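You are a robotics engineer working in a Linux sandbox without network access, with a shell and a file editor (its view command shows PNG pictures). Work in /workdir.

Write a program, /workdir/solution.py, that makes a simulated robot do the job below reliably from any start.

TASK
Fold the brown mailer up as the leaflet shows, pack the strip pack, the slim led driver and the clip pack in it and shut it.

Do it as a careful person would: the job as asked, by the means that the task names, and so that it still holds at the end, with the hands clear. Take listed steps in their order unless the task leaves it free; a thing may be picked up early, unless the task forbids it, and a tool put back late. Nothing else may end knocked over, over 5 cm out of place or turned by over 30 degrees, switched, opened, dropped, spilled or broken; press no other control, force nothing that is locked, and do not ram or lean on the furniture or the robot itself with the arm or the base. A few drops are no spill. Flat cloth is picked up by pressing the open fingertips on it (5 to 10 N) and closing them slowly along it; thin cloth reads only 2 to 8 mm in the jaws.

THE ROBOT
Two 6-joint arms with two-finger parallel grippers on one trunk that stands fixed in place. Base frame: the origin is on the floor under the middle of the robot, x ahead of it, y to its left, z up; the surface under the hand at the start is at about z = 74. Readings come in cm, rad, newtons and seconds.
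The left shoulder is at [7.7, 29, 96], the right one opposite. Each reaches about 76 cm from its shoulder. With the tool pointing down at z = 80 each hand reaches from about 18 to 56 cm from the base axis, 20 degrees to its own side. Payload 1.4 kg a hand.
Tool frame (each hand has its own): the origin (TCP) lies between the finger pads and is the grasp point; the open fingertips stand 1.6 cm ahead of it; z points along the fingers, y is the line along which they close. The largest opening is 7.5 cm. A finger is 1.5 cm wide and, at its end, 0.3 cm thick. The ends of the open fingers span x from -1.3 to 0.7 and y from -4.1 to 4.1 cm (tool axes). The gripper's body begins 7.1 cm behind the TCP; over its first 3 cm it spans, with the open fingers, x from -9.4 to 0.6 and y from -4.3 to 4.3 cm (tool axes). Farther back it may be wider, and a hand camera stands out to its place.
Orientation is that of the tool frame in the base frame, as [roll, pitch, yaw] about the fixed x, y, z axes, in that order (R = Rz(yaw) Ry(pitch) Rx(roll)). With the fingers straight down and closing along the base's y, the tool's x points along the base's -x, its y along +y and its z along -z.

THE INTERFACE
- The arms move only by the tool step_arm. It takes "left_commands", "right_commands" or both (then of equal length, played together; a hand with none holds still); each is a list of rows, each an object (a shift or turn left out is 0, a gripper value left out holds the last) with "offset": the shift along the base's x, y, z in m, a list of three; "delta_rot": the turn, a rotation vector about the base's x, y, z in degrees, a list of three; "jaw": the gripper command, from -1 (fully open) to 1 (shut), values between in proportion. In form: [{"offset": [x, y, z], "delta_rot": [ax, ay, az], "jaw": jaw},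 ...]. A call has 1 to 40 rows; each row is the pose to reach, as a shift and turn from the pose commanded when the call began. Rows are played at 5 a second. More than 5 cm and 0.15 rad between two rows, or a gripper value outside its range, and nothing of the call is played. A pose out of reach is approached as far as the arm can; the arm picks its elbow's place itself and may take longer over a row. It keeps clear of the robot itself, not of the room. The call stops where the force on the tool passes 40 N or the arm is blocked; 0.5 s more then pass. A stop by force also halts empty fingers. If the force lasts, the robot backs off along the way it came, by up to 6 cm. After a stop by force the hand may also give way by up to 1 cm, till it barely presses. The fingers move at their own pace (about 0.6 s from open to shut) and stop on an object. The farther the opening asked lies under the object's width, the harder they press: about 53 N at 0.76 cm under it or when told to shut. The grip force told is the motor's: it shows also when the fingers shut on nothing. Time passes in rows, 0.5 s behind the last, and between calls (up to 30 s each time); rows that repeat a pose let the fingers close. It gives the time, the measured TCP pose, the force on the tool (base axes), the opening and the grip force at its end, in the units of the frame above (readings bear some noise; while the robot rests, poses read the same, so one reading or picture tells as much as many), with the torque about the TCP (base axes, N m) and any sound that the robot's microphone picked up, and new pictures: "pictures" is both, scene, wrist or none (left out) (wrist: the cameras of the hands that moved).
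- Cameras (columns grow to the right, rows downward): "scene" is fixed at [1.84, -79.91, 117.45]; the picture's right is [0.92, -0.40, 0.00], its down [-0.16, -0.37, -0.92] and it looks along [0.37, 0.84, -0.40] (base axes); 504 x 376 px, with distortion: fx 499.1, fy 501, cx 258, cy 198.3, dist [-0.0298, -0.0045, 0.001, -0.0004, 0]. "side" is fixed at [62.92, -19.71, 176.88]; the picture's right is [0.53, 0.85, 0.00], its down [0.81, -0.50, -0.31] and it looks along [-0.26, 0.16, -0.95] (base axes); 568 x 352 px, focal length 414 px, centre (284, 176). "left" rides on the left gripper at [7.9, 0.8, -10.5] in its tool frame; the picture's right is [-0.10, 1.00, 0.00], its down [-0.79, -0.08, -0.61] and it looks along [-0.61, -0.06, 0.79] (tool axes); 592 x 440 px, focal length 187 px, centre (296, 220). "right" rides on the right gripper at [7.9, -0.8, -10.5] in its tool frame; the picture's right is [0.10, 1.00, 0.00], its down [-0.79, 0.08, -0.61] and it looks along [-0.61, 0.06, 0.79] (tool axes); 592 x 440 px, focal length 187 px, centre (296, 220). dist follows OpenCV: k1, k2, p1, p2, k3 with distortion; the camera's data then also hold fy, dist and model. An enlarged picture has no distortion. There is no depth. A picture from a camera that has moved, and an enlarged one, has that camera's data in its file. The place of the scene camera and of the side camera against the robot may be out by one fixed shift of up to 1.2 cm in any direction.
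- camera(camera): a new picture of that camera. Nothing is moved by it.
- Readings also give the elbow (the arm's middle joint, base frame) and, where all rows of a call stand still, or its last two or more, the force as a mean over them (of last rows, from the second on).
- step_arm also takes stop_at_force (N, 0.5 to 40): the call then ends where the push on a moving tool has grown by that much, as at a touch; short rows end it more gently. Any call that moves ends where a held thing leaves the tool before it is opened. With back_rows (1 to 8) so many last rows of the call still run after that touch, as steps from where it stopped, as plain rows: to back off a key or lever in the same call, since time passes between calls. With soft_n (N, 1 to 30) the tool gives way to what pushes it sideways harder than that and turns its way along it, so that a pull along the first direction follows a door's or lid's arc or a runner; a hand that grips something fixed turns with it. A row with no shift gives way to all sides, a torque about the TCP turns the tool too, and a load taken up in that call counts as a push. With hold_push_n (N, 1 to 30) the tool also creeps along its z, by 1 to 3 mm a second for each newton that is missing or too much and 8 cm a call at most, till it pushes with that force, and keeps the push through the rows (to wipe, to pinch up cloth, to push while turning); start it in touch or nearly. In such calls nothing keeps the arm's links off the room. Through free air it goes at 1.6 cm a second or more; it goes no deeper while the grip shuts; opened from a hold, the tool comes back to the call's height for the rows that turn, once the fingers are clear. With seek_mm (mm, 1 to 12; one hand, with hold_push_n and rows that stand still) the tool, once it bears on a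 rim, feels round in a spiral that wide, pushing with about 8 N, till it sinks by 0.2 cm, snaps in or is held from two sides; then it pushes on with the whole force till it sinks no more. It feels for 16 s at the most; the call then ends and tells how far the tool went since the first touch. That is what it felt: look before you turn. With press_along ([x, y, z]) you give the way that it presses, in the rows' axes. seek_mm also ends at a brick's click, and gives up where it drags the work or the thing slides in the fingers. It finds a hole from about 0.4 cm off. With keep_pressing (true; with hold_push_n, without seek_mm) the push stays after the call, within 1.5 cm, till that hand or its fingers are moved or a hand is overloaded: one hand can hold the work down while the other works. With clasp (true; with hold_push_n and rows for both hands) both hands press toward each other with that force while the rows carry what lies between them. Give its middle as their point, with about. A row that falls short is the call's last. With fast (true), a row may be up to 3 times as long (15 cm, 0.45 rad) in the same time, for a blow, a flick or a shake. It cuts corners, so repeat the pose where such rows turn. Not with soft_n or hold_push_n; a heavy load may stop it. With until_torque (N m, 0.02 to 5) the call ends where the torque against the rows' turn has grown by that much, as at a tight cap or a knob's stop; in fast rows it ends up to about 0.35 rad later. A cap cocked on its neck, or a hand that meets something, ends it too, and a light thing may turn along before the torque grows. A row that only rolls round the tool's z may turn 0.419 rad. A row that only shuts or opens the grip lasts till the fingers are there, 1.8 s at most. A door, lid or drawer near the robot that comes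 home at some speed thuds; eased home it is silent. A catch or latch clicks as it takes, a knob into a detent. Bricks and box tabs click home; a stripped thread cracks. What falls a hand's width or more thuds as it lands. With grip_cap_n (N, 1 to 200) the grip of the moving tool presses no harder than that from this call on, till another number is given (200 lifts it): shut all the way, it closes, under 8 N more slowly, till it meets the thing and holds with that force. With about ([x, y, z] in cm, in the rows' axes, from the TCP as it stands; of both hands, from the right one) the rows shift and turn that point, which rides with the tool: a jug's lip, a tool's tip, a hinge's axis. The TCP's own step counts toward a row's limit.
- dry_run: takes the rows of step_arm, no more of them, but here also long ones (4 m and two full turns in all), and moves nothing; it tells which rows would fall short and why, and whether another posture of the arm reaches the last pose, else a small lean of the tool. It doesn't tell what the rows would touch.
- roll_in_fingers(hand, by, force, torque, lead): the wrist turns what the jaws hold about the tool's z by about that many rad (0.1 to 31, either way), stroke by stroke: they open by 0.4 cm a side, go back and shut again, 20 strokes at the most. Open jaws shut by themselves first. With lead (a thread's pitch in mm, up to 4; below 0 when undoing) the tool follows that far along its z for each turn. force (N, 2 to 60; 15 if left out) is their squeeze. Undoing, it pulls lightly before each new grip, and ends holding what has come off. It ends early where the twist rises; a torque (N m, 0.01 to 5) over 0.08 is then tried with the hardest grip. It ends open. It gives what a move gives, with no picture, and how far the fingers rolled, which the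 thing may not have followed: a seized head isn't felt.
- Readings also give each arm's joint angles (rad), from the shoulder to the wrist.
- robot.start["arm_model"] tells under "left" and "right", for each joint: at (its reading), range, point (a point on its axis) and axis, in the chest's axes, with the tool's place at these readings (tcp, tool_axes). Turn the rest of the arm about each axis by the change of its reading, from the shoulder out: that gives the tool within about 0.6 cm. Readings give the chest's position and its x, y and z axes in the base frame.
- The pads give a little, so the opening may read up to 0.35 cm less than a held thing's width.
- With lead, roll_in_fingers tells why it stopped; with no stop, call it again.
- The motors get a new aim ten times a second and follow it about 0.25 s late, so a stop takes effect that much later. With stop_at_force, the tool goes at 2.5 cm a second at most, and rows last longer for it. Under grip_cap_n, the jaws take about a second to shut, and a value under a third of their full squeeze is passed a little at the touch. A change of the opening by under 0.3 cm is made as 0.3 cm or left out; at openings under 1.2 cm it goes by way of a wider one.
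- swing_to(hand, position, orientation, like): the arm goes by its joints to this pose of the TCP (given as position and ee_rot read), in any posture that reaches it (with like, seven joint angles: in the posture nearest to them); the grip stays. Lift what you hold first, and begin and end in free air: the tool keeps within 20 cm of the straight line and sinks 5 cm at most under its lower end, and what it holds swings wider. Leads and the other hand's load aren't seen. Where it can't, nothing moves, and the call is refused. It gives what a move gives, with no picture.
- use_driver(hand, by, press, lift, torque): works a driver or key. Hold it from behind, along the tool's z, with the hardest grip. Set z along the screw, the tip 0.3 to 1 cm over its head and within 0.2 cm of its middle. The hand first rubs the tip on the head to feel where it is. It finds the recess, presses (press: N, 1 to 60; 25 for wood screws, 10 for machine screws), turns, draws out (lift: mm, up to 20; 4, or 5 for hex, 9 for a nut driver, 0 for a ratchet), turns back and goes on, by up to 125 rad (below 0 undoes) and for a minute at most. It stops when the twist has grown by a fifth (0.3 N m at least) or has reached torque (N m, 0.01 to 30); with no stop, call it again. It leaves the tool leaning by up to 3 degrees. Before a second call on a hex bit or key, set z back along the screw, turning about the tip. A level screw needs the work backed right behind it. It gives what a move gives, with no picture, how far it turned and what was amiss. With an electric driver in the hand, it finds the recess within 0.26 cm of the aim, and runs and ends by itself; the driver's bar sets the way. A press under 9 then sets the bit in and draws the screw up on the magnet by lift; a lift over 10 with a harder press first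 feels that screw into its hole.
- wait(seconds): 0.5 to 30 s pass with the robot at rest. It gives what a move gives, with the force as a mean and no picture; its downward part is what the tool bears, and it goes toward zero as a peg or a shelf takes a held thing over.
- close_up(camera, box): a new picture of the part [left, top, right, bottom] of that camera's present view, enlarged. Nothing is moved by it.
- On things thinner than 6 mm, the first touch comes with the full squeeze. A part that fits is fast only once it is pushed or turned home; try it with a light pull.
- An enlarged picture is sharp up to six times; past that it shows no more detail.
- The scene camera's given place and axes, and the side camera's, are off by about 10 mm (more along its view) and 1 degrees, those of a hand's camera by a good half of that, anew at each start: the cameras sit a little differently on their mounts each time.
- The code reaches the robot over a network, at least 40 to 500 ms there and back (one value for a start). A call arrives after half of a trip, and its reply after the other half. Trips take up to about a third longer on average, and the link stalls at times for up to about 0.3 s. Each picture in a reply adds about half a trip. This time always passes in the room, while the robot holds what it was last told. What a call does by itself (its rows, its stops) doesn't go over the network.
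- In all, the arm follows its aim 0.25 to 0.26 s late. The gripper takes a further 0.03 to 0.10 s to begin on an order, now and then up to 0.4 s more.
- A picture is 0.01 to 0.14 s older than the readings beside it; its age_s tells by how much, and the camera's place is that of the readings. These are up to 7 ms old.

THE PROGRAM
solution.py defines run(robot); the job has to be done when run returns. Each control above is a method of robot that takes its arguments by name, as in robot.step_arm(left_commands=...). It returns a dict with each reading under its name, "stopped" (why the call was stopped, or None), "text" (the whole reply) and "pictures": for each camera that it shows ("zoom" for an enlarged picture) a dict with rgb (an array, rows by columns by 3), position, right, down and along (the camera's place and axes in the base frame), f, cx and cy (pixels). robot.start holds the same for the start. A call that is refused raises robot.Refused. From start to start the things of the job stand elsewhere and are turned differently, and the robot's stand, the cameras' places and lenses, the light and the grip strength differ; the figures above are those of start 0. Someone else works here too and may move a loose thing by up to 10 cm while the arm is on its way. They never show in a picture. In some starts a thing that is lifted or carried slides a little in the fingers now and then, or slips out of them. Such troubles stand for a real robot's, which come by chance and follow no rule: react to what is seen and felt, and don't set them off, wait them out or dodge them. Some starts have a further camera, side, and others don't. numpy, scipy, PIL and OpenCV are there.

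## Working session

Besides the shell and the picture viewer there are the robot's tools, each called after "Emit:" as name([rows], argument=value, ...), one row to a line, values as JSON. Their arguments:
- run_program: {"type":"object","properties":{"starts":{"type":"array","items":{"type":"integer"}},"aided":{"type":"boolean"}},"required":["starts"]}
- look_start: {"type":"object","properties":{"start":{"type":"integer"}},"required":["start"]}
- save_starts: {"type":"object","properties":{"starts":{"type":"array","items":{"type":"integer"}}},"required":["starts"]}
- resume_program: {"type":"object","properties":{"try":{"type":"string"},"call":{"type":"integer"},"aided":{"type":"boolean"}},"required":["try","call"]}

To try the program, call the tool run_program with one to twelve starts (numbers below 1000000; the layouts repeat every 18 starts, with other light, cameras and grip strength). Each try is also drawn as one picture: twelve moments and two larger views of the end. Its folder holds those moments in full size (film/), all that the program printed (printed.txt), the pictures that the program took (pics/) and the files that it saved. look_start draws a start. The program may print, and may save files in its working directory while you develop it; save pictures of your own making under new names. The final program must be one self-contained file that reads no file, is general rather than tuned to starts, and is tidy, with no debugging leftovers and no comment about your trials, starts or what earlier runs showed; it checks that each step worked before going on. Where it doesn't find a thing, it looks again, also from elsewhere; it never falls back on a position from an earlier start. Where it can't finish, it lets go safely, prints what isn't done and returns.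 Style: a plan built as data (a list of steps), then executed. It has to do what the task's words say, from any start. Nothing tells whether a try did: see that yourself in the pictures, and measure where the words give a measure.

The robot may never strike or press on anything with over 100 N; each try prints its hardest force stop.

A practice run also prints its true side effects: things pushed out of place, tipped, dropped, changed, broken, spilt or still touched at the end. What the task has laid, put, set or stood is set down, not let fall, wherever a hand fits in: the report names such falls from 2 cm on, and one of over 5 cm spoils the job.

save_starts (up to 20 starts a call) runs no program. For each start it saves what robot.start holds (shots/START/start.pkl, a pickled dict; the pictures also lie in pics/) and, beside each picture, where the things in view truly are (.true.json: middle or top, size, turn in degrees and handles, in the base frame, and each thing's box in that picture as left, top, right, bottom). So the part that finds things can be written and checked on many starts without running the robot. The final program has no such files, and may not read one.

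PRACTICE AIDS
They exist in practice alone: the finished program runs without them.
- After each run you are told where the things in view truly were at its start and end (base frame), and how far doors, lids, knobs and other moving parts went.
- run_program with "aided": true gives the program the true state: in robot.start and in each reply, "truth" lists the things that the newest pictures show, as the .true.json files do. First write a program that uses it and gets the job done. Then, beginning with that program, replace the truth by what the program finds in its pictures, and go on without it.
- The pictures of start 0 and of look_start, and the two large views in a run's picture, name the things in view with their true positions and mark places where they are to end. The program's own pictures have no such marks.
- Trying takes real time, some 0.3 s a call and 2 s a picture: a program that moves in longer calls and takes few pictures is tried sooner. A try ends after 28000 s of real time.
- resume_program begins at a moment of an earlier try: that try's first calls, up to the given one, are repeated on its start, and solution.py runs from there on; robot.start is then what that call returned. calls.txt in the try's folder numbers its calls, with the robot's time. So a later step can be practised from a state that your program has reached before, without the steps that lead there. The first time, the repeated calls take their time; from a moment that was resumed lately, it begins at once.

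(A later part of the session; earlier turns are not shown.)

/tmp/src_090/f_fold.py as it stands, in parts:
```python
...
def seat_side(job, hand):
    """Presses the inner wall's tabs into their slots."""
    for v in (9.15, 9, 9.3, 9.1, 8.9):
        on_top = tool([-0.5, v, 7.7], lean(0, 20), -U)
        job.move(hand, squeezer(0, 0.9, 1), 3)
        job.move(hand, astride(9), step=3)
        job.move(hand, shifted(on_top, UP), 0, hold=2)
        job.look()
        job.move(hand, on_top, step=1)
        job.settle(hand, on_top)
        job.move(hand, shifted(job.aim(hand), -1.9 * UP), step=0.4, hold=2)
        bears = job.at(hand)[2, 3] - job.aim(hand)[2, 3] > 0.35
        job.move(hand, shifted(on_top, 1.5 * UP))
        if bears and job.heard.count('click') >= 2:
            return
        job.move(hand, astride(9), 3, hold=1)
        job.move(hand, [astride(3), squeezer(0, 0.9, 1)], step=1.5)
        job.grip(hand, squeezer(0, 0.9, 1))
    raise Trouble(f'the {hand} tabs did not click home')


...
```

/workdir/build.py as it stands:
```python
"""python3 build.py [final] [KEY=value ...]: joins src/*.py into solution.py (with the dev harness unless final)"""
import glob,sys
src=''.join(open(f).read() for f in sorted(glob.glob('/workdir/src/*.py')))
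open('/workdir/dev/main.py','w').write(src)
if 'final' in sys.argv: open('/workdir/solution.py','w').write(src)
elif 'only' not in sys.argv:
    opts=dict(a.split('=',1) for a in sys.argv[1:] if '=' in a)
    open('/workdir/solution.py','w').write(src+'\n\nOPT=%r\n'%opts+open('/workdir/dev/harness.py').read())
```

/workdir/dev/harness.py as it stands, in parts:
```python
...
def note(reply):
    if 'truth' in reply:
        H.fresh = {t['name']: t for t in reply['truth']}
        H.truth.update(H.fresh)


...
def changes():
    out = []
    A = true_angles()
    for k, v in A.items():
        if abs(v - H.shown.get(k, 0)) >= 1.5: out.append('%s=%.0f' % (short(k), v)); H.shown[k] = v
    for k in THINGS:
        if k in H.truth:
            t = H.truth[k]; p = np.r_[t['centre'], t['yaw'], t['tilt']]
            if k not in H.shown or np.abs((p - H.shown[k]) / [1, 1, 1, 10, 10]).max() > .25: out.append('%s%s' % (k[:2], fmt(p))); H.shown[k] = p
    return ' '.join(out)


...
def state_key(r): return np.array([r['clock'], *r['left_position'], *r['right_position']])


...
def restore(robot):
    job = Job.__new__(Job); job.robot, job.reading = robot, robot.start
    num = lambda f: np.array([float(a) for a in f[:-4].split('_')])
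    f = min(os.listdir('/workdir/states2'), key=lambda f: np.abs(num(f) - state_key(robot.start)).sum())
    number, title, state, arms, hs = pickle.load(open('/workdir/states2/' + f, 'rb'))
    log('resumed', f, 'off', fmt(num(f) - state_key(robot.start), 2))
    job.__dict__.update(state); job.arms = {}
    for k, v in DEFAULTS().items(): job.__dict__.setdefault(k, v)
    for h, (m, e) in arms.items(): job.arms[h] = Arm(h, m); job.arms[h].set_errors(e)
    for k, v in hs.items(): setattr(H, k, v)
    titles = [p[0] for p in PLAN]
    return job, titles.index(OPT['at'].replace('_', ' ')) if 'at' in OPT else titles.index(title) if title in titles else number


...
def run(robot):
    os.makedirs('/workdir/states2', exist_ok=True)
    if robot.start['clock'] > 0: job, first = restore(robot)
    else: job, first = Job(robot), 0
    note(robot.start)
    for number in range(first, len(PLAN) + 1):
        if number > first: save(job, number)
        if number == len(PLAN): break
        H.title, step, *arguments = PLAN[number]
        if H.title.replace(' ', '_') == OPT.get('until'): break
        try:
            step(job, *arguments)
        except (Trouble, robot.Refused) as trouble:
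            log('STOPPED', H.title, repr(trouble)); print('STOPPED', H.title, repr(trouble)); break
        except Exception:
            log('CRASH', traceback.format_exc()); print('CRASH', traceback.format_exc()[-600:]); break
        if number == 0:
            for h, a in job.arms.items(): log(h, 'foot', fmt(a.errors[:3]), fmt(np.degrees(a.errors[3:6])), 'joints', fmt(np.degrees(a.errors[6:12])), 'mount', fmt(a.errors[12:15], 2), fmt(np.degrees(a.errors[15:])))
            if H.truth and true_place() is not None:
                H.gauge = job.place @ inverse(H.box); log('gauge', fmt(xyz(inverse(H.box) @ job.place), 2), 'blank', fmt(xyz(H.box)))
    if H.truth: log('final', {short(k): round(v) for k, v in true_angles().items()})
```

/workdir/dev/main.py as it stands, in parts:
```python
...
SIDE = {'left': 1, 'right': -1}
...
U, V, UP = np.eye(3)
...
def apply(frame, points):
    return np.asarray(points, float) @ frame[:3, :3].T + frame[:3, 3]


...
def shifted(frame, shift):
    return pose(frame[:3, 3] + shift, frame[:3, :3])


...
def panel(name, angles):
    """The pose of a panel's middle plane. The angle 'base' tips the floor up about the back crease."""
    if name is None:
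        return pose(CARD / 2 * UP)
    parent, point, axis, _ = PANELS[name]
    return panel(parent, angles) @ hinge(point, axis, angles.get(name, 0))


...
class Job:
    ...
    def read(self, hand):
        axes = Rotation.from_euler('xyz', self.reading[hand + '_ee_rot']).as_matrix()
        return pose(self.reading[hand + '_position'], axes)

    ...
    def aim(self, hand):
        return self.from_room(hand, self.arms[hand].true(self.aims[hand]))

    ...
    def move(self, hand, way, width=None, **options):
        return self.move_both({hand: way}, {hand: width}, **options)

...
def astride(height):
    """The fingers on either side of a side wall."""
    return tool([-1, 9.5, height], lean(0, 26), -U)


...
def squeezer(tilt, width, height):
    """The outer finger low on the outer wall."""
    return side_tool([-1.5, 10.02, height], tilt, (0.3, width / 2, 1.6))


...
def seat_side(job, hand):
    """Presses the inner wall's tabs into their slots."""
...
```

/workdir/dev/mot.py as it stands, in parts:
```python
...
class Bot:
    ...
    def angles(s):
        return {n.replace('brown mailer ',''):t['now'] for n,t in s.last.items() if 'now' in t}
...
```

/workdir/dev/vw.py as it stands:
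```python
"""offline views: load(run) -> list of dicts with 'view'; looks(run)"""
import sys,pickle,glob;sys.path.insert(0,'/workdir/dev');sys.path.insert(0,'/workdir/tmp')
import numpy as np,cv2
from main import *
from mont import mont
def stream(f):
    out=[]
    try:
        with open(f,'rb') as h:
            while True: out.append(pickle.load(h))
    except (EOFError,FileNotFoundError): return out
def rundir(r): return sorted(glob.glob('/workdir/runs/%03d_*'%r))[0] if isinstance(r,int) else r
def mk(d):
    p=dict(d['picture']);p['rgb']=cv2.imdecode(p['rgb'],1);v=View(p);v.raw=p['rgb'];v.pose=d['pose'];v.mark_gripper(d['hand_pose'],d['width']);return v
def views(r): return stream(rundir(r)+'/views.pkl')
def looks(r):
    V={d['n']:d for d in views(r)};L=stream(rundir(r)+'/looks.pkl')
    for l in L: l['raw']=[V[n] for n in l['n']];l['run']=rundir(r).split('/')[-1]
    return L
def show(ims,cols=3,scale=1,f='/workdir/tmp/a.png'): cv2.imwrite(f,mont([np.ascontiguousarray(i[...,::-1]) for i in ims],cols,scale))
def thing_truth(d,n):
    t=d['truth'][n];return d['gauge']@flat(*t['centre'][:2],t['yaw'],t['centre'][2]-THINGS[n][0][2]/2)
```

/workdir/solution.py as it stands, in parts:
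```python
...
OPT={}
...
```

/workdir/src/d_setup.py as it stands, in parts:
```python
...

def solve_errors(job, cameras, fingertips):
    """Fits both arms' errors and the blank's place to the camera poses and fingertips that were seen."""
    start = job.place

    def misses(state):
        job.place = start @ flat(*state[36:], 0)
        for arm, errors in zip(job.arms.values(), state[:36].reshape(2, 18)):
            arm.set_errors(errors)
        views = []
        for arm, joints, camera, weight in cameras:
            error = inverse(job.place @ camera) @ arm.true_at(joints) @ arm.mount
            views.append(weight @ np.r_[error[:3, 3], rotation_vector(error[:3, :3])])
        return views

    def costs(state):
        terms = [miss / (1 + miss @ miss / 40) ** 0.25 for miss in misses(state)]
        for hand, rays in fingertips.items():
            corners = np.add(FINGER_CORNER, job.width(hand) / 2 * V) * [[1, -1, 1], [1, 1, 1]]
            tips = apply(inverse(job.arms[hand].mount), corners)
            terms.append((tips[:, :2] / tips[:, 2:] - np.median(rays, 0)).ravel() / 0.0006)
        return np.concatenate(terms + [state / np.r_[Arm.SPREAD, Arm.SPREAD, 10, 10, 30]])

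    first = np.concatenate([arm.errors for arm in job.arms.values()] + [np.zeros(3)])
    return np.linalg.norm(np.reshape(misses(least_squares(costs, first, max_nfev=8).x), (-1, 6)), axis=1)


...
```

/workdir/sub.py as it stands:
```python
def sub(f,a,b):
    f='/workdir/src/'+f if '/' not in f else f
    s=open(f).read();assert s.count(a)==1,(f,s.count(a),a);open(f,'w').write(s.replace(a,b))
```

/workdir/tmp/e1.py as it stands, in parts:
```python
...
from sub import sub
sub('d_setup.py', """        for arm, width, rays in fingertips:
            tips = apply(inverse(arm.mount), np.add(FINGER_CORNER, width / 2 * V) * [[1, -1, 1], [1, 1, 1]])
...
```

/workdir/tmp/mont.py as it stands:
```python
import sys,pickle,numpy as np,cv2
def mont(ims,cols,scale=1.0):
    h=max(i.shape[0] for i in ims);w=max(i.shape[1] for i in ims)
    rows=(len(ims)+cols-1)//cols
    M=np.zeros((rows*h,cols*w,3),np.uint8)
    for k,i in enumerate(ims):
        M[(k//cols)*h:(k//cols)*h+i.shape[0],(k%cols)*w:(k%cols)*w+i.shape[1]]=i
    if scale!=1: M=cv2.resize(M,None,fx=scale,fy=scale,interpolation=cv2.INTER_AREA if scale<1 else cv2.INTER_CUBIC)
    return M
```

```bash
cd /workdir && cat F; ./F 090_start28 "lock the left" | cut -c1-220 | head -60
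```

```text
#!/bin/bash
# ./F rundir from to [width]: log between two step titles
grep -v dry_run runs/$1/log.txt | sed 's/lag\[[-0. 1]*\] //g' | awk "/: $2/,/${3:-zzzz}/" | cut -c1-${4:-190}
=== call 211, 371 s: lock the left side
#212 373s lock_side:1325 L[-7.1 15.1 20.8] lag[-0.1 0.1 -0.2] F[-3 -0 -2] w0.00 
  LOOK lock_side:1327 0.2s err[0.02 -0.12 -0.36] back 88/88 
#215 376s raise_side:1268 R[-1.0 9.7 5.1] lag[0.1 0.0 -0.4] F[-0 -0 -2] w0.86 L[-2.8 27.1 6.0] lag[-0.3 0.1 0.0] F[-3 -2 2] w0.00 box[-0.3 -0.4 0.4] 
#216 379s raise_side:1269 L[-2.4 22.4 0.6] lag[0.1 0.4 -0.3] F[0 3 1] w0.00 box[-0.3 -1.1 0.4] Louter=2 base=3
#217 380s raise_side:1270 R[-0.9 10.2 3.0] lag[0.3 0.5 0.0] F[1 3 4] w0.88 L[-1.3 21.3 3.1] lag[0.0 0.5 -0.4] F[-0 2 -4] w0.00 box[0.2 -1.1 -0.3] Louter=10 Linner=8 Ltop=9 base=1
#218 382s raise_side:1271 L[-1.4 18.1 8.3] lag[-0.1 0.3 -0.2] F[2 2 -2] w0.00 box[0.2 -0.8 -0.3] Louter=36
  LOOK lock_side:1330 0.2s err[0.06 -0.02 -0.12] Louter 36/36 
#221 386s roll_side:1281 L[-1.7 10.0 11.7] lag[-0.3 0.2 -0.2] F[-2 2 2] w0.00 Louter=86 Linner=6 Ltop=7
#222 388s roll_side:1285 L[-1.5 8.2 4.6] lag[0.2 -0.2 0.3] F[1 1 0] w7.28 Louter=90 Linner=12 Ltop=78
#223 391s roll_side:1288 L[-1.3 8.1 3.7] F[-2 2 2] w4.10g1 Lfe=90 Linner=33 Ltop=98
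#224 392s roll_side:1290 L[-1.2 7.8 2.4] F[-2 4 3] w4.62g1 Louter=89 Linner=41
#225 394s squeeze_side:1296 L[-1.2 7.9 1.5] F[-2 2 2] w4.18 Linner=50 Lbe=89
#226 396s squeeze_side:1297 L[-1.2 9.4 1.2] lag[0.1 -0.2 0.1] F[-2 2 5] w1.00 Linner=110 Ltop=69
#227 397s squeeze_side:1298/grip:739 L[-1.2 9.6 1.2] F[-1 1 6] w0.84 Ltop=72
#228 398s seat_side:1307 L[-1.3 9.6 1.1] F[-1 0 3] w3.04 Ltop=70
#229 400s seat_side:1308 L[-1.1 9.5 8.6] lag[-0.1 0.0 -0.4] F[1 -1 -1] w3.04 
#230 401s seat_side:1309 L[-0.6 9.0 8.6] F[-2 2 0] w0.00 
  LOOK seat_side:1310 0.2s err[0.02 -0.14 0.04] 
#233 403s seat_side:1311 L[-0.8 9.2 7.7] lag[-0.3 0.1 -0.0] F[-1 -1 1] w0.00 
#234 404s seat_side:1312/settle:756 L[-0.5 9.1 7.6] lag[-0.3 0.0 -0.1] F[-2 2 1] w0.00 
#235 406s seat_side:1313 L[-0.4 9.0 6.8] lag[-0.2 -0.0 1.0] F[-4 2 28] w0.00 
#236 408s seat_side:1315 L[-0.7 9.2 8.9] lag[-0.2 0.0 -0.3] F[-1 1 -2] w0.00 
#237 409s seat_side:1318 L[-1.3 9.7 8.7] lag[-0.3 0.2 -0.3] F[3 -2 0] w3.00 
#238 411s seat_side:1319 L[-1.5 9.8 1.1] lag[-0.2 0.2 -0.0] F[-1 0 2] w3.00 
#239 412s seat_side:1320/grip:739 L[-1.5 9.6 1.0] lag[-0.2 0.0 -0.1] F[0 -1 1] w0.84 
#240 414s seat_side:1307 L[-1.5 9.6 1.0] lag[-0.2 0.1 -0.1] F[-1 1 1] w3.04 
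#241 415s seat_side:1308 L[-1.3 9.5 8.8] lag[-0.3 0.0 -0.2] F[-0 -0 -2] w3.04 
#242 416s seat_side:1309 L[-0.7 9.0 8.7] lag[-0.2 -0.0 -0.0] F[-2 2 1] w0.00 
  LOOK seat_side:1310 0.2s err[-0.04 -0.26 0.01] 
#245 418s seat_side:1311 L[-0.6 9.1 7.7] F[-0 -0 1] w0.00 box[-0.0 -0.3 0.0] 
#246 419s seat_side:1312/settle:756 L[-0.6 9.0 7.6] lag[-0.2 0.0 -0.1] F[-1 1 1] w0.00 box[-0.0 -0.3 0.0] 
#247 421s seat_side:1313 L[-0.6 9.1 6.8] lag[-0.2 0.2 1.0] F[-6 2 28] w0.00 box[-0.1 -0.3 -0.3] 
#248 423s seat_side:1315 L[-0.9 9.2 9.0] lag[-0.4 0.2 -0.2] F[0 -1 -2] w0.00 box[-0.0 -0.3 0.0] 
#249 424s seat_side:1318 L[-1.4 9.7 8.8] lag[-0.4 0.2 -0.2] F[3 -2 -0] w3.00 box[-0.0 -0.3 0.0] 
#250 426s seat_side:1319 L[-1.5 9.6 1.0] lag[-0.2 0.1 -0.1] F[0 -0 2] w3.00 box[-0.0 -0.3 -0.0] 
#251 428s seat_side:1320/grip:739 L[-1.5 9.5 1.0] lag[-0.2 -0.1 -0.1] F[-1 0 1] w0.84 
#252 429s seat_side:1307 L[-1.5 9.5 1.1] lag[-0.2 -0.0 -0.0] F[-1 1 1] w3.04 
#253 430s seat_side:1308 L[-1.2 9.5 8.6] lag[-0.2 0.0 -0.4] F[-0 0 -3] w3.04 
#254 432s seat_side:1309 L[-0.6 9.4 8.7] F[-2 1 0] w0.00 
  LOOK seat_side:1310 0.2s err[-0.05 -0.19 0.31] 
#257 434s seat_side:1311 L[-0.6 9.4 7.8] F[-1 -1 2] w0.00 
#258 435s seat_side:1312/settle:756 L[-0.6 9.4 7.7] lag[-0.1 0.3 -0.0] F[-2 1 1] w0.00 
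#259 437s seat_side:1313 L[-0.7 9.4 6.8] lag[-0.2 0.2 1.0] F[-4 2 28] w0.00 
#260 438s seat_side:1315 L[-0.6 9.6 8.8] lag[-0.1 0.3 -0.4] F[-0 -0 -2] w0.00 
#261 439s seat_side:1318 L[-1.2 9.8 8.6] lag[-0.2 0.3 -0.4] F[3 -2 -1] w3.00 
#262 442s seat_side:1319 L[-1.4 9.6 0.9] lag[-0.1 0.0 -0.2] F[0 1 2] w3.00 
#263 443s seat_side:1320/grip:739 L[-1.3 9.4 0.9] lag[-0.0 -0.2 -0.2] F[0 -1 1] w0.84 
#264 444s seat_side:1307 L[-1.3 9.5 0.9] lag[0.0 -0.0 -0.2] F[-2 1 1] w3.04 
#265 446s seat_side:1308 L[-1.0 9.4 8.9] F[-0 -0 -3] w3.04 
#266 447s seat_side:1309 L[-0.5 9.1 8.8] F[-2 2 0] w0.00 
  LOOK seat_side:1310 0.2s err[-0.02 -0.15 -0.14] 
#269 449s seat_side:1311 L[-0.6 9.2 7.8] F[-1 -0 2] w0.00 
#270 450s seat_side:1312/settle:756 L[-0.5 9.1 7.7] lag[-0.2 0.1 -0.0] F[-2 2 1] w0.00 
#271 452s seat_side:1313 L[-0.7 9.1 6.7] lag[-0.3 0.1 0.9] F[-5 2 28] w0.00 
#272 453s seat_side:1315 L[-0.5 9.1 8.8] lag[-0.0 0.0 -0.4] F[-3 2 0] w0.00 
#273 454s seat_side:1318 L[-1.2 9.6 8.6] lag[-0.2 0.1 -0.4] F[1 -2 -1] w3.00 
#274 457s seat_side:1319 L[-1.4 9.6 1.1] F[-0 0 0] w3.00 
#275 458s seat_side:1320/grip:739 L[-1.3 9.5 1.1] F[1 -1 1] w0.84 
#276 459s seat_side:1307 L[-1.3 9.5 1.1] F[-0 0 1] w3.04 
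```

```bash
cd /workdir && ./F 090_start28 "lock the right" "lock the left" | cut -c1-200 | tail -22; grep -n "click" runs/090_start28/log.txt | cut -c1-200; for r in runs/090_* runs/084_*; do echo $r $(grep -c "seat_side:.*lag" $r/log.txt) $(grep -o "heard: [a-z, ]*" $r/log.txt | tr '\n' ';'); done
```

```text
#190 342s roll_side:1285 R[-1.2 8.0 4.6] lag[0.4 -0.4 0.3] F[-1 1 2] w7.28 Router=90 Rtop=77 Rinner=12
#191 345s roll_side:1288 R[-0.8 7.8 3.7] lag[0.5 -0.4 0.0] F[-1 1 2] w4.22 Rtop=99 Lfe=92 Rinner=29
#192 347s roll_side:1290 R[-0.6 7.4 2.6] lag[0.7 -0.4 0.3] F[-3 2 3] w4.64 Rinner=36
#193 348s squeeze_side:1296 R[-0.6 7.6 1.6] lag[0.7 -0.4 0.2] F[-2 3 3] w4.18 Rfe=90 Rinner=48
#194 350s squeeze_side:1297 R[-0.6 8.9 1.4] lag[0.7 -0.6 0.3] F[0 1 5] w1.00 Rtop=69 Rinner=110 Lbe=93
#195 352s squeeze_side:1298/grip:739 R[-0.5 9.0 1.3] lag[0.8 -0.6 0.3] F[1 -0 6] w0.86 Rtop=73 Rinner=107
#196 353s seat_side:1307 R[-0.8 9.3 1.2] lag[0.5 -0.3 0.1] F[-0 0 3] w2.96 Rtop=79 Rinner=101
#197 354s seat_side:1308 R[-0.7 9.4 8.5] lag[0.3 -0.1 -0.5] F[-1 0 -2] w2.96 
#198 356s seat_side:1309 R[-0.2 8.9 8.6] lag[0.3 -0.2 -0.1] F[-3 1 0] w0.00 
  LOOK seat_side:1310 0.2s err[0.07 0.14 -0.09] 
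#201 358s seat_side:1311 R[-0.3 9.0 7.6] lag[0.2 -0.2 -0.1] F[-0 -0 2] w0.00 
#202 359s seat_side:1312/settle:756 R[-0.5 9.2 7.4] lag[0.1 -0.2 -0.3] F[1 -2 0] w0.00 
   !! #203 step_arm ['heard: click, click']
#203 361s seat_side:1313 R[-0.6 9.0 6.6] lag[0.1 -0.3 0.8] F[-3 1 24] w0.00 Rtop=94 Rinner=86
#204 362s seat_side:1315 R[-0.4 9.1 9.0] lag[0.1 -0.1 -0.2] F[-1 -1 -3] w0.00 
=== call 205, 363 s: hold the right side
#206 364s grip_side:1339 R[-1.1 9.4 8.7] lag[-0.1 -0.1 -0.3] F[3 -2 -1] w3.00 Lbe=91
#207 366s grip_side:1340 R[-0.9 9.2 2.9] lag[0.1 -0.3 -0.1] F[-0 -0 2] w3.00 
#208 367s grip_side:1341/grip:739 R[-0.9 9.1 2.9] lag[0.1 -0.4 -0.1] F[-1 2 1] w0.88 
#209 368s hold_locked_side:1346/let_go:748 L[0.5 9.4 0.9] F[1 -0 -1] w3.02 
#210 370s hold_locked_side:1346/let_go:749 L[-3.4 9.2 6.6] lag[-0.0 -0.0 -0.2] F[2 -2 -0] w3.02 
=== call 211, 371 s: lock the left side
164:   !! #203 step_arm ['heard: click, click']
243:STOPPED lock the left side Trouble('the left tabs did not click home')
runs/090_start18 14 heard: click, click;heard: click, click;
runs/090_start19 14 heard: click, click;heard: click, click;
runs/090_start20 14 heard: click, click;heard: click, click;
runs/090_start23 14 heard: click, click;heard: click, click;
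runs/090_start26 24 heard: click, click;heard: click, click;
runs/090_start27 0
runs/090_start28 57 heard: click, click;
runs/090_start29 0
runs/090_start30 14 heard: click, click;heard: click, click;
runs/090_start32 0
runs/084_start13 16 heard: click, click;heard: click, click;
runs/084_start15 1
runs/084_start17 16 heard: click, click;heard: click, click;
runs/084_start21 16 heard: click, click;heard: click, click;
runs/084_start22 16 heard: click, click;heard: click, click;
runs/084_start24 16 heard: click, click;heard: click, click;
runs/084_start25 36 heard: click, click;heard: click, click;
runs/084_start27 0
```

```bash
cd /workdir && cat > tmp/t13.py <<'EOF'
import sys,re,glob; sys.path.insert(0,'/workdir/dev')
from vw import *
for r in sorted(glob.glob('runs/08[0-9]_*')+glob.glob('runs/090_*')):
    for l in stream(r+'/looks.pkl'):
        if 'seat_side' in l['where']:
            h='left' if 'left' in l['title'] else 'right'; A=l['angles']
            o,t,i=A[h+' outer'],A[h+' top'],A[h+' inner']
            p=apply(panel('left inner',{'left outer':o,'left top':t,'left inner':i}),[0,23.83,0])
            print(r[5:],h[0],l['n'][0],'outer %.1f top %.1f inner %.1f sum %.1f'%(o,t,i,t+i),'foot v %.2f z %.2f'%tuple(p[1:]),'ears %.1f %.1f'%(A[h+' front ear'],A[h+' back ear']),'walls %.1f %.1f'%(A['front'],A['back']))
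EOF
python3 tmp/t13.py
```

```text
080_start1 r 220 outer 89.7 top 78.5 inner 100.7 sum 179.2 foot v 9.08 z 0.35 ears 89.5 89.5 walls 87.7 88.0
080_start1 l 251 outer 89.7 top 79.3 inner 99.9 sum 179.2 foot v 9.08 z 0.34 ears 89.5 89.5 walls 87.7 88.1
080_start11 r 232 outer 89.6 top 80.6 inner 98.7 sum 179.3 foot v 9.09 z 0.32 ears 89.5 89.5 walls 88.3 88.7
080_start11 l 264 outer 89.9 top 69.5 inner 109.2 sum 178.7 foot v 9.05 z 0.45 ears 89.6 89.6 walls 88.3 88.7
080_start11 l 276 outer 89.7 top 76.2 inner 103.0 sum 179.2 foot v 9.09 z 0.37 ears 89.5 89.5 walls 88.2 88.7
080_start16 r 249 outer 89.7 top 79.5 inner 99.7 sum 179.2 foot v 9.08 z 0.33 ears 89.5 89.5 walls 87.3 87.7
080_start16 l 280 outer 89.6 top 81.4 inner 97.9 sum 179.3 foot v 9.09 z 0.31 ears 89.5 89.5 walls 87.5 87.9
081_start12 r 222 outer 89.7 top 78.9 inner 100.4 sum 179.3 foot v 9.09 z 0.34 ears 89.5 89.5 walls 88.6 87.5
081_start12 l 254 outer 89.7 top 80.2 inner 99.1 sum 179.3 foot v 9.09 z 0.33 ears 89.5 89.5 walls 88.7 87.8
081_start5 r 221 outer 89.7 top 79.4 inner 99.9 sum 179.3 foot v 9.09 z 0.33 ears 89.5 89.5 walls 88.8 88.4
081_start5 l 253 outer 89.6 top 81.0 inner 98.3 sum 179.3 foot v 9.09 z 0.32 ears 89.5 89.5 walls 88.8 88.4
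081_start8 r 190 outer 89.7 top 78.7 inner 100.6 sum 179.3 foot v 9.09 z 0.34 ears 89.5 89.5 walls 89.4 88.5
081_start8 l 221 outer 89.7 top 78.2 inner 101.1 sum 179.3 foot v 9.09 z 0.35 ears 89.5 89.5 walls 89.3 88.5
082_start10 r 193 outer 89.6 top 81.1 inner 98.2 sum 179.3 foot v 9.09 z 0.32 ears 89.5 89.5 walls 88.1 87.8
083_start10 r 193 outer 89.9 top 69.4 inner 109.5 sum 178.9 foot v 9.08 z 0.45 ears 89.6 89.6 walls 88.3 87.9
083_start10 r 205 outer 89.7 top 76.6 inner 102.6 sum 179.2 foot v 9.09 z 0.37 ears 89.5 89.5 walls 88.1 87.9
084_start13 r 199 outer 89.7 top 79.4 inner 99.9 sum 179.3 foot v 9.09 z 0.33 ears 89.5 89.5 walls 89.1 87.8
084_start13 l 230 outer 89.7 top 80.1 inner 99.2 sum 179.3 foot v 9.09 z 0.33 ears 89.5 89.5 walls 88.6 87.9
084_start17 r 197 outer 89.7 top 78.8 inner 100.4 sum 179.2 foot v 9.08 z 0.34 ears 89.5 89.5 walls 88.1 88.3
084_start17 l 229 outer 89.7 top 80.1 inner 99.2 sum 179.3 foot v 9.09 z 0.33 ears 89.5 89.5 walls 88.6 88.3
084_start21 r 259 outer 89.7 top 77.8 inner 101.5 sum 179.3 foot v 9.10 z 0.35 ears 89.5 89.5 walls 88.6 87.9
084_start21 l 291 outer 89.6 top 80.4 inner 98.9 sum 179.3 foot v 9.09 z 0.32 ears 89.5 89.5 walls 88.8 87.9
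084_start22 r 244 outer 89.6 top 80.9 inner 98.4 sum 179.3 foot v 9.09 z 0.32 ears 89.5 89.5 walls 89.2 88.3
084_start22 l 276 outer 89.7 top 80.1 inner 99.2 sum 179.3 foot v 9.09 z 0.33 ears 89.5 89.5 walls 89.2 88.1
084_start24 r 247 outer 89.6 top 80.3 inner 99.0 sum 179.3 foot v 9.09 z 0.33 ears 89.5 89.5 walls 87.4 87.1
084_start24 l 278 outer 89.7 top 78.6 inner 100.6 sum 179.2 foot v 9.08 z 0.34 ears 89.5 89.5 walls 87.3 87.6
084_start25 r 213 outer 89.7 top 78.1 inner 101.1 sum 179.2 foot v 9.08 z 0.35 ears 89.5 89.5 walls 89.5 87.7
084_start25 l 244 outer 89.7 top 79.5 inner 99.8 sum 179.3 foot v 9.09 z 0.33 ears 89.5 89.5 walls 89.4 87.8
084_start25 l 256 outer 89.6 top 81.4 inner 97.9 sum 179.3 foot v 9.09 z 0.31 ears 89.5 89.5 walls 89.4 87.8
084_start25 l 268 outer 89.6 top 82.1 inner 97.3 sum 179.4 foot v 9.10 z 0.30 ears 89.5 89.5 walls 89.4 87.8
085_start15 r 222 outer 89.7 top 79.8 inner 99.5 sum 179.3 foot v 9.09 z 0.33 ears 89.5 89.5 walls 88.4 88.1
090_start18 r 203 outer 89.6 top 82.1 inner 97.2 sum 179.3 foot v 9.09 z 0.30 ears 89.5 89.5 walls 89.2 88.3
090_start18 l 236 outer 89.7 top 78.0 inner 101.3 sum 179.3 foot v 9.10 z 0.35 ears 89.5 89.5 walls 89.1 88.3
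090_start19 r 237 outer 89.7 top 78.9 inner 100.4 sum 179.3 foot v 9.09 z 0.34 ears 89.5 89.5 walls 88.7 88.8
090_start19 l 269 outer 89.6 top 81.0 inner 98.3 sum 179.3 foot v 9.09 z 0.32 ears 89.5 89.5 walls 88.7 88.8
090_start20 r 182 outer 89.6 top 80.3 inner 99.0 sum 179.3 foot v 9.09 z 0.33 ears 89.5 89.5 walls 87.6 88.9
090_start20 l 215 outer 89.6 top 82.2 inner 97.1 sum 179.3 foot v 9.09 z 0.30 ears 89.5 89.5 walls 88.7 88.9
090_start23 r 232 outer 89.7 top 79.1 inner 100.1 sum 179.2 foot v 9.08 z 0.34 ears 89.5 89.5 walls 89.4 88.1
090_start23 l 264 outer 89.7 top 80.3 inner 99.0 sum 179.3 foot v 9.09 z 0.32 ears 89.5 89.5 walls 89.3 88.1
090_start26 r 183 outer 89.9 top 69.5 inner 109.1 sum 178.6 foot v 9.04 z 0.45 ears 89.6 89.6 walls 88.8 88.5
090_start26 r 195 outer 89.7 top 76.8 inner 102.4 sum 179.2 foot v 9.09 z 0.36 ears 89.5 89.5 walls 88.7 88.5
090_start26 l 227 outer 89.7 top 80.3 inner 99.0 sum 179.3 foot v 9.09 z 0.32 ears 89.5 89.5 walls 88.1 88.3
090_start28 r 199 outer 89.7 top 79.4 inner 99.9 sum 179.3 foot v 9.09 z 0.33 ears 89.5 89.5 walls 86.8 87.7
090_start28 l 231 outer 89.9 top 69.5 inner 109.1 sum 178.6 foot v 9.04 z 0.45 ears 89.6 89.6 walls 86.9 87.8
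090_start28 l 243 outer 89.9 top 69.4 inner 109.3 sum 178.7 foot v 9.05 z 0.45 ears 89.6 89.6 walls 86.4 87.8
090_start28 l 255 outer 89.9 top 69.4 inner 109.3 sum 178.7 foot v 9.05 z 0.45 ears 89.6 89.6 walls 86.5 87.8
090_start28 l 267 outer 89.9 top 69.4 inner 109.4 sum 178.8 foot v 9.07 z 0.45 ears 89.6 89.6 walls 86.6 87.8
090_start28 l 279 outer 89.9 top 69.4 inner 109.2 sum 178.6 foot v 9.04 z 0.45 ears 89.6 89.6 walls 86.6 87.8
090_start30 r 216 outer 89.7 top 78.8 inner 100.5 sum 179.3 foot v 9.09 z 0.34 ears 89.5 89.5 walls 88.8 88.5
090_start30 l 248 outer 89.7 top 78.7 inner 100.6 sum 179.3 foot v 9.09 z 0.34 ears 89.5 89.5 walls 88.7 88.5
```

```bash
cd /workdir && cat > tmp/e2.py <<'EOF'
import sys; sys.path.insert(0,'/workdir')
from sub import sub
sub('d_setup.py', """def solve_errors(job, cameras, fingertips):""", """def typical(samples, near=0.008):
    \"\"\"The sample that most others lie near to.\"\"\"
    return min(samples, key=lambda one: sum(min(np.abs(one - other).max(), near) for other in samples))


def solve_errors(job, cameras, fingertips):""")
sub('d_setup.py', "np.median(rays, 0)", "typical(rays)")
sub('f_fold.py', """        job.move(hand, squeezer(0, 0.9, 1), 3)
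        job.move(hand, astride(9), step=3)
""", """        job.move(hand, squeezer(0, 0.9, 1), 0, hold=3, grip_cap_n=12)
        job.move(hand, shifted(job.aim(hand), -0.7 * UP), step=0.3, hold=2)
        job.move(hand, job.aim(hand), 3, hold=2, grip_cap_n=200)
        job.move(hand, astride(9), step=3)
""")
EOF
python3 tmp/e2.py && sed -i 's/if abs(v - H.shown.get(k, 0)) >= 1.5:/if abs(v - H.shown.get(k, 0)) >= float(OPT.get("fine", 1.5)):/' dev/harness.py && python3 build.py until=let_go_of_the_box fine=0.5
```

```text
(no output)
```

Emit:
resume_program(try="090_start28", call=211, aided=true)

```text
start 28: the program ran to its end; ended at 414 s after 29 calls; force stops 0; side effects: mailer right side is still touched; mailer right inner is still touched; picture: runs/091_start28/film.png
truly, at the start (base frame, cm): brown mailer middle [35.2, 0.4, 74.1], turned -97.0 degrees; strip pack middle [47.4, -32.2, 74.8], turned 11.0 degrees; brown mailer inside top [35.6, 0.4, 74.3], turned -97.0 degrees; slim led driver middle [47.4, 36.3, 74.9], turned 14.0 degrees; clip pack middle [45.1, 49.2, 74.8], turned -107.0 degrees; brown mailer front wall middle [26.1, 1.5, 74.1], turned to 0.0 degrees (shut 90.0, open 0.0); brown mailer right front ear middle [24.8, -10.6, 74.1], turned to -0.0 degrees (shut 90.0, open 0.0); brown mailer right outer wall middle [33.7, -12.7, 74.1], turned to -0.0 degrees (shut 90.0, open 0.0); brown mailer right wall top middle [33.3, -16.4, 74.1], turned to 0.0 degrees (shut 90.0, open 0.0); brown mailer left front ear middle [27.6, 13.5, 74.1], turned to -0.0 degrees (shut 90.0, open 0.0); brown mailer back wall middle [44.5, -0.7, 74.1], turned to -0.0 degrees (shut 90.0, open 0.0); brown mailer right inner wall middle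 [32.9, -20.0, 74.1], turned to 0.0 degrees (shut 90.0, open 0.0); brown mailer right back ear middle [42.9, -12.7, 74.1], turned to 0.0 degrees (shut 90.0, open 0.0); brown mailer left outer wall middle [36.8, 13.5, 74.1], turned to -0.0 degrees (shut 90.0, open 0.0); brown mailer left inner wall middle [37.6, 20.8, 74.1], turned to 0.0 degrees (shut 90.0, open 0.0); brown mailer left wall top middle [37.2, 17.2, 74.1], turned to 0.0 degrees (shut 90.0, open 0.0)
truly, at the end (base frame, cm): brown mailer middle [40.4, 0.7, 74.2], turned -88.0 degrees; strip pack middle [40.7, -36.6, 74.8], turned 1.0 degrees; brown mailer inside top [40.8, 0.7, 74.3], turned -88.0 degrees; slim led driver middle [47.4, 36.3, 74.9], turned 14.0 degrees; clip pack middle [45.1, 49.2, 74.8], turned -107.0 degrees; brown mailer right front ear middle [37.4, -8.9, 77.5], turned to 89.7 degrees (shut 90.0, open 0.0); brown mailer right outer wall middle [40.7, -9.1, 77.6], turned to 90.1 degrees (shut 90.0, open 0.0); brown mailer right inner wall middle [40.7, -8.5, 77.5], turned to 86.9 degrees (shut 90.0, open 0.0); brown mailer right wall top middle [40.7, -8.8, 80.9], turned to 93.6 degrees (shut 90.0, open 0.0); brown mailer left wall top middle [40.1, 10.2, 80.8], turned to 93.4 degrees (shut 90.0, open 0.0); brown mailer left inner wall middle [40.1, 9.8, 77.5], turned to 86.0 degrees (shut 90.0, open 0.0); brown mailer left outer wall middle [40.1, 10.5, 77.5], turned to 89.6 degrees (shut 90.0, open 0.0); brown mailer left front ear middle [36.7, 10.1, 77.4], turned to 89.5 degrees (shut 90.0, open 0.0); brown mailer left lid wing middle [46.2, 12.1, 86.6], turned to 0.0 degrees (shut 90.0, open 0.0); brown mailer left back ear middle [43.4, 10.3, 77.4], turned to 89.5 degrees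 (shut 90.0, open 0.0); brown mailer front wall middle [34.4, 0.5, 77.5], turned to 88.9 degrees (shut 90.0, open 0.0)
truly, parts that move: brown mailer front wall turns from 90 (shut) to 0 (open) degrees: 0 at the start, 0 to 89.8 on the way, 88.9 at the end; brown mailer right front ear turns from 90 (shut) to 0 (open) degrees: -0 at the start, -0 to 172 on the way, 89.7 at the end; brown mailer right outer wall turns from 90 (shut) to 0 (open) degrees: -0 at the start, -0 to 90.4 on the way, 90.1 at the end; brown mailer right wall top turns from 90 (shut) to 0 (open) degrees: 0 at the start, 0 to 99.4 on the way, 93.6 at the end; brown mailer left front ear turns from 90 (shut) to 0 (open) degrees: -0 at the start, -0 to 172 on the way, 89.5 at the end; brown mailer back wall turns from 90 (shut) to 0 (open) degrees: -0 at the start, -0 to 161.7 on the way, 87.8 at the end; brown mailer right inner wall turns from 90 (shut) to 0 (open) degrees: 0 at the start, 0 to 109.7 on the way, 86.9 at the end; brown mailer right back ear turns from 90 (shut) to 0 (open) degrees: 0 at the start, -79.7 to 172 on the way, 89.7 at the end
```

```bash
cd /workdir && grep -A22 "squeeze_side" runs/091_start28/log.txt | cut -c1-200 | head -24
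```

```text
#225 394s squeeze_side:1302 L[-1.2 7.9 1.5] lag[0.1 -0.0 0.1] F[-1 2 3] w4.16 Linner=51
   !! #226 step_arm ['stopped in row 6 (left hand): the held thing left the tool; the commanded pose is now the measured one']
#227 398s squeeze_side:1303 L[-1.1 9.5 1.2] lag[0.2 -0.1 0.1] F[-5 3 4] w0.84 Louter=90 Linner=106 Ltop=74
#228 399s squeeze_side:1304/grip:739 L[-1.2 9.5 1.2] lag[0.1 -0.1 0.1] F[-3 2 3] w0.84 
#229 400s seat_side:1313 L[-1.2 9.5 1.2] lag[0.1 -0.1 0.1] F[-3 2 4] w0.90 
   !! #230 step_arm ['heard: click, click']
#230 402s seat_side:1314 L[-1.1 9.6 1.0] lag[0.2 0.0 0.6] F[-5 2 16] w0.90 front=88 Linner=100 Ltop=80
#231 404s seat_side:1315 L[-1.4 9.7 0.5] lag[-0.1 0.1 0.1] F[-1 1 4] w3.00 front=89 Linner=99
#232 405s seat_side:1316 L[-1.2 9.5 8.9] lag[-0.2 -0.0 -0.1] F[-0 1 -2] w3.00 
#233 406s seat_side:1317 L[-0.5 9.1 8.8] lag[-0.0 -0.1 0.1] F[-2 2 0] w0.00 box[-0.3 0.2 -0.2] 
  LOOK seat_side:1318 0.2s err[-0.03 -0.11 0.02] 
#236 408s seat_side:1319 L[-0.6 9.2 7.7] lag[-0.1 0.1 0.0] F[-3 -0 1] w0.00 
#237 409s seat_side:1320/settle:756 L[-0.4 9.1 7.6] lag[-0.0 0.0 -0.1] F[-2 0 0] w0.00 
#238 412s seat_side:1321 L[-0.4 9.0 6.6] lag[-0.0 -0.1 0.8] F[-5 2 21] w0.00 Linner=86 Ltop=94
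#239 413s seat_side:1323 L[-0.6 9.3 9.0] lag[-0.1 0.1 -0.2] F[-0 0 -3] w0.00 Ltop=93
=== call 240, 414 s: let go of the box
final {'front': 89, 'Rfe': 90, 'Router': 90, 'Rtop': 94, 'Lfe': 90, 'back': 88, 'Rinner': 87, 'Rbe': 90, 'Louter': 90, 'Linner': 86, 'Ltop': 93, 'Lbe': 90, 'Rwing': 0, 'Lwing': 0, 'lid': 0, 'tuck': 0,
```

```bash
cd /workdir && python3 - <<'EOF'
from sub import sub
sub('/workdir/dev/harness.py', """    note(robot.start)
    for number""", """    note(robot.start)
    if 'do' in OPT:
        job.aims = {h: job.read(h) for h in SIDE}
        return exec(open('/workdir/tmp/%s.py' % OPT['do']).read(), globals(), {'job': job})
    for number""")
sub('/workdir/dev/harness.py', """    f = min(os.listdir('/workdir/states2'), key=lambda f: np.abs(num(f) - state_key(robot.start)).sum())
""", """    f = min(os.listdir('/workdir/states2'), key=lambda f: np.abs(num(f) - state_key(robot.start)).sum())
    if 'state' in OPT: f = [g for g in os.listdir('/workdir/states2') if g.startswith(OPT['state'])][0]
""")
EOF
cat > tmp/x1.py <<'EOF'
job.angles.update({'left outer': 90, 'left top': 90, 'left inner': 90}); job.heard=''
seat_side(job,'left')
EOF
head -3 runs/091_start28/log.txt | cut -c1-200
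```

```text
resumed 371.0_36.1_8.83_83.15_39.07_-8.87_78.27.pkl off [0.00 0.00 0.01 0.00 -0.01 -0.01 0.02]
#212 373s lock_side:1333 L[-7.0 15.0 20.7] lag[-0.0 0.0 -0.3] F[1 -0 -2] w0.00 front=87 Rtop=93 Rinner=87 Rbe=90
  LOOK lock_side:1335 0.2s err[-0.04 0.03 -0.09] back 88/88 
```

```bash
cd /workdir && python3 build.py do=x1 state=371.0_36.1_8.83 fine=0.5
```

```text
(no output)
```

Emit:
resume_program(try="090_start28", call=239, aided=true)

```text
start 28: the program ran to its end; ended at 426 s after 11 calls; force stops 0; side effects: mailer right side is still touched; mailer right inner is still touched; picture: runs/092_start28/film.png
truly, at the start (base frame, cm): brown mailer middle [35.2, 0.4, 74.1], turned -97.0 degrees; strip pack middle [47.4, -32.2, 74.8], turned 11.0 degrees; brown mailer inside top [35.6, 0.4, 74.3], turned -97.0 degrees; slim led driver middle [47.4, 36.3, 74.9], turned 14.0 degrees; clip pack middle [45.1, 49.2, 74.8], turned -107.0 degrees; brown mailer front wall middle [26.1, 1.5, 74.1], turned to 0.0 degrees (shut 90.0, open 0.0); brown mailer right front ear middle [24.8, -10.6, 74.1], turned to -0.0 degrees (shut 90.0, open 0.0); brown mailer right outer wall middle [33.7, -12.7, 74.1], turned to -0.0 degrees (shut 90.0, open 0.0); brown mailer right wall top middle [33.3, -16.4, 74.1], turned to 0.0 degrees (shut 90.0, open 0.0); brown mailer left front ear middle [27.6, 13.5, 74.1], turned to -0.0 degrees (shut 90.0, open 0.0); brown mailer back wall middle [44.5, -0.7, 74.1], turned to -0.0 degrees (shut 90.0, open 0.0); brown mailer right inner wall middle [32.9, -20.0, 74.1], turned to 0.0 degrees (shut 90.0, open 0.0); brown mailer right back ear middle [42.9, -12.7, 74.1], turned to 0.0 degrees (shut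 90.0, open 0.0); brown mailer left outer wall middle [36.8, 13.5, 74.1], turned to -0.0 degrees (shut 90.0, open 0.0); brown mailer left inner wall middle [37.6, 20.8, 74.1], turned to 0.0 degrees (shut 90.0, open 0.0); brown mailer left wall top middle [37.2, 17.2, 74.1], turned to 0.0 degrees (shut 90.0, open 0.0)
truly, at the end (base frame, cm): brown mailer middle [40.7, 0.9, 74.2], turned -88.0 degrees; strip pack middle [40.7, -36.6, 74.8], turned 1.0 degrees; brown mailer inside top [41.1, 0.9, 74.3], turned -88.0 degrees; slim led driver middle [47.4, 36.3, 74.9], turned 14.0 degrees; clip pack middle [45.1, 49.2, 74.8], turned -107.0 degrees; brown mailer right front ear middle [37.7, -8.7, 77.4], turned to 89.6 degrees (shut 90.0, open 0.0); brown mailer right outer wall middle [41.0, -8.9, 77.5], turned to 90.0 degrees (shut 90.0, open 0.0); brown mailer right inner wall middle [41.0, -8.3, 77.5], turned to 87.0 degrees (shut 90.0, open 0.0); brown mailer right wall top middle [41.0, -8.6, 80.8], turned to 93.4 degrees (shut 90.0, open 0.0); brown mailer left wall top middle [40.3, 10.4, 80.8], turned to 92.9 degrees (shut 90.0, open 0.0); brown mailer left inner wall middle [40.4, 10.0, 77.5], turned to 86.4 degrees (shut 90.0, open 0.0); brown mailer left outer wall middle [40.3, 10.7, 77.5], turned to 89.6 degrees (shut 90.0, open 0.0); brown mailer left front ear middle [37.0, 10.3, 77.4], turned to 89.5 degrees (shut 90.0, open 0.0); brown mailer left lid wing middle [46.4, 12.3, 86.6], turned to 0.0 degrees (shut 90.0, open 0.0); brown mailer front wall middle [34.7, 0.7, 77.5], turned to 89.0 degrees (shut 90.0, open 0.0); brown mailer right lid wing middle [47.2, -10.1, 86.6], turned to 0.1 degrees (shut 90.0, open 0.0)
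truly, parts that move: brown mailer front wall turns from 90 (shut) to 0 (open) degrees: 0 at the start, 0 to 89 on the way, 89 at the end; brown mailer right front ear turns from 90 (shut) to 0 (open) degrees: -0 at the start, -0 to 90 on the way, 89.6 at the end; brown mailer right outer wall turns from 90 (shut) to 0 (open) degrees: -0 at the start, -0 to 90.4 on the way, 90 at the end; brown mailer right wall top turns from 90 (shut) to 0 (open) degrees: 0 at the start, 0 to 94 on the way, 93.4 at the end; brown mailer left front ear turns from 90 (shut) to 0 (open) degrees: -0 at the start, -0 to 91.2 on the way, 89.5 at the end; brown mailer back wall turns from 90 (shut) to 0 (open) degrees: -0 at the start, -0 to 88.7 on the way, 88.7 at the end; brown mailer right inner wall turns from 90 (shut) to 0 (open) degrees: 0 at the start, 0 to 87.4 on the way, 87 at the end; brown mailer right back ear turns from 90 (shut) to 0 (open) degrees: 0 at the start, 0 to 0 on the way, 0 at the end
```

```bash
cd /workdir && cut -c1-200 runs/092_start28/log.txt | head -24
```

```text
resumed 371.0_36.1_8.83_83.15_39.07_-8.87_78.27.pkl off [-41.40 -2.20 -0.25 5.68 -0.21 0.17 0.00]
#212 414s seat_side:1313 L[-1.4 9.6 1.0] lag[-0.1 -0.0 -0.0] F[-3 1 2] w0.90 front=86 Rfe=90 Router=90 Rtop=94 Lfe=90 back=87 Rinner=87 Rbe=90 Louter=90 Linner=110 Ltop=70 Lbe=90
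#213 416s seat_side:1314 L[-1.4 9.5 0.8] lag[-0.1 -0.0 0.4] F[-6 3 16] w0.90 Linner=101 Ltop=80
   !! #214 step_arm ['heard: click, click']
#214 417s seat_side:1315 L[-1.4 9.6 0.5] lag[-0.1 0.1 0.1] F[-2 -0 4] w3.00 front=89 back=89 Linner=99
#215 418s seat_side:1316 L[-0.8 9.5 8.9] lag[0.2 -0.0 -0.1] F[-0 0 -2] w3.00 
#216 420s seat_side:1317 L[-0.3 9.1 8.7] lag[0.2 -0.0 0.0] F[-3 2 0] w0.00 
  LOOK seat_side:1318 0.2s err[-0.02 -0.22 0.23] 
#219 422s seat_side:1319 L[-0.4 9.1 7.9] lag[0.1 -0.0 0.2] F[-1 1 1] w0.00 
#220 423s seat_side:1320/settle:756 L[-0.6 9.3 7.6] lag[-0.0 0.1 -0.1] F[4 -3 -1] w0.00 
#221 425s seat_side:1321 L[-0.7 9.2 6.7] lag[-0.1 0.0 0.9] F[-4 2 28] w0.00 Linner=86 Ltop=94
#222 426s seat_side:1323 L[-0.5 9.2 8.9] lag[-0.0 0.1 -0.3] F[2 -3 -2] w0.00 Ltop=93
```

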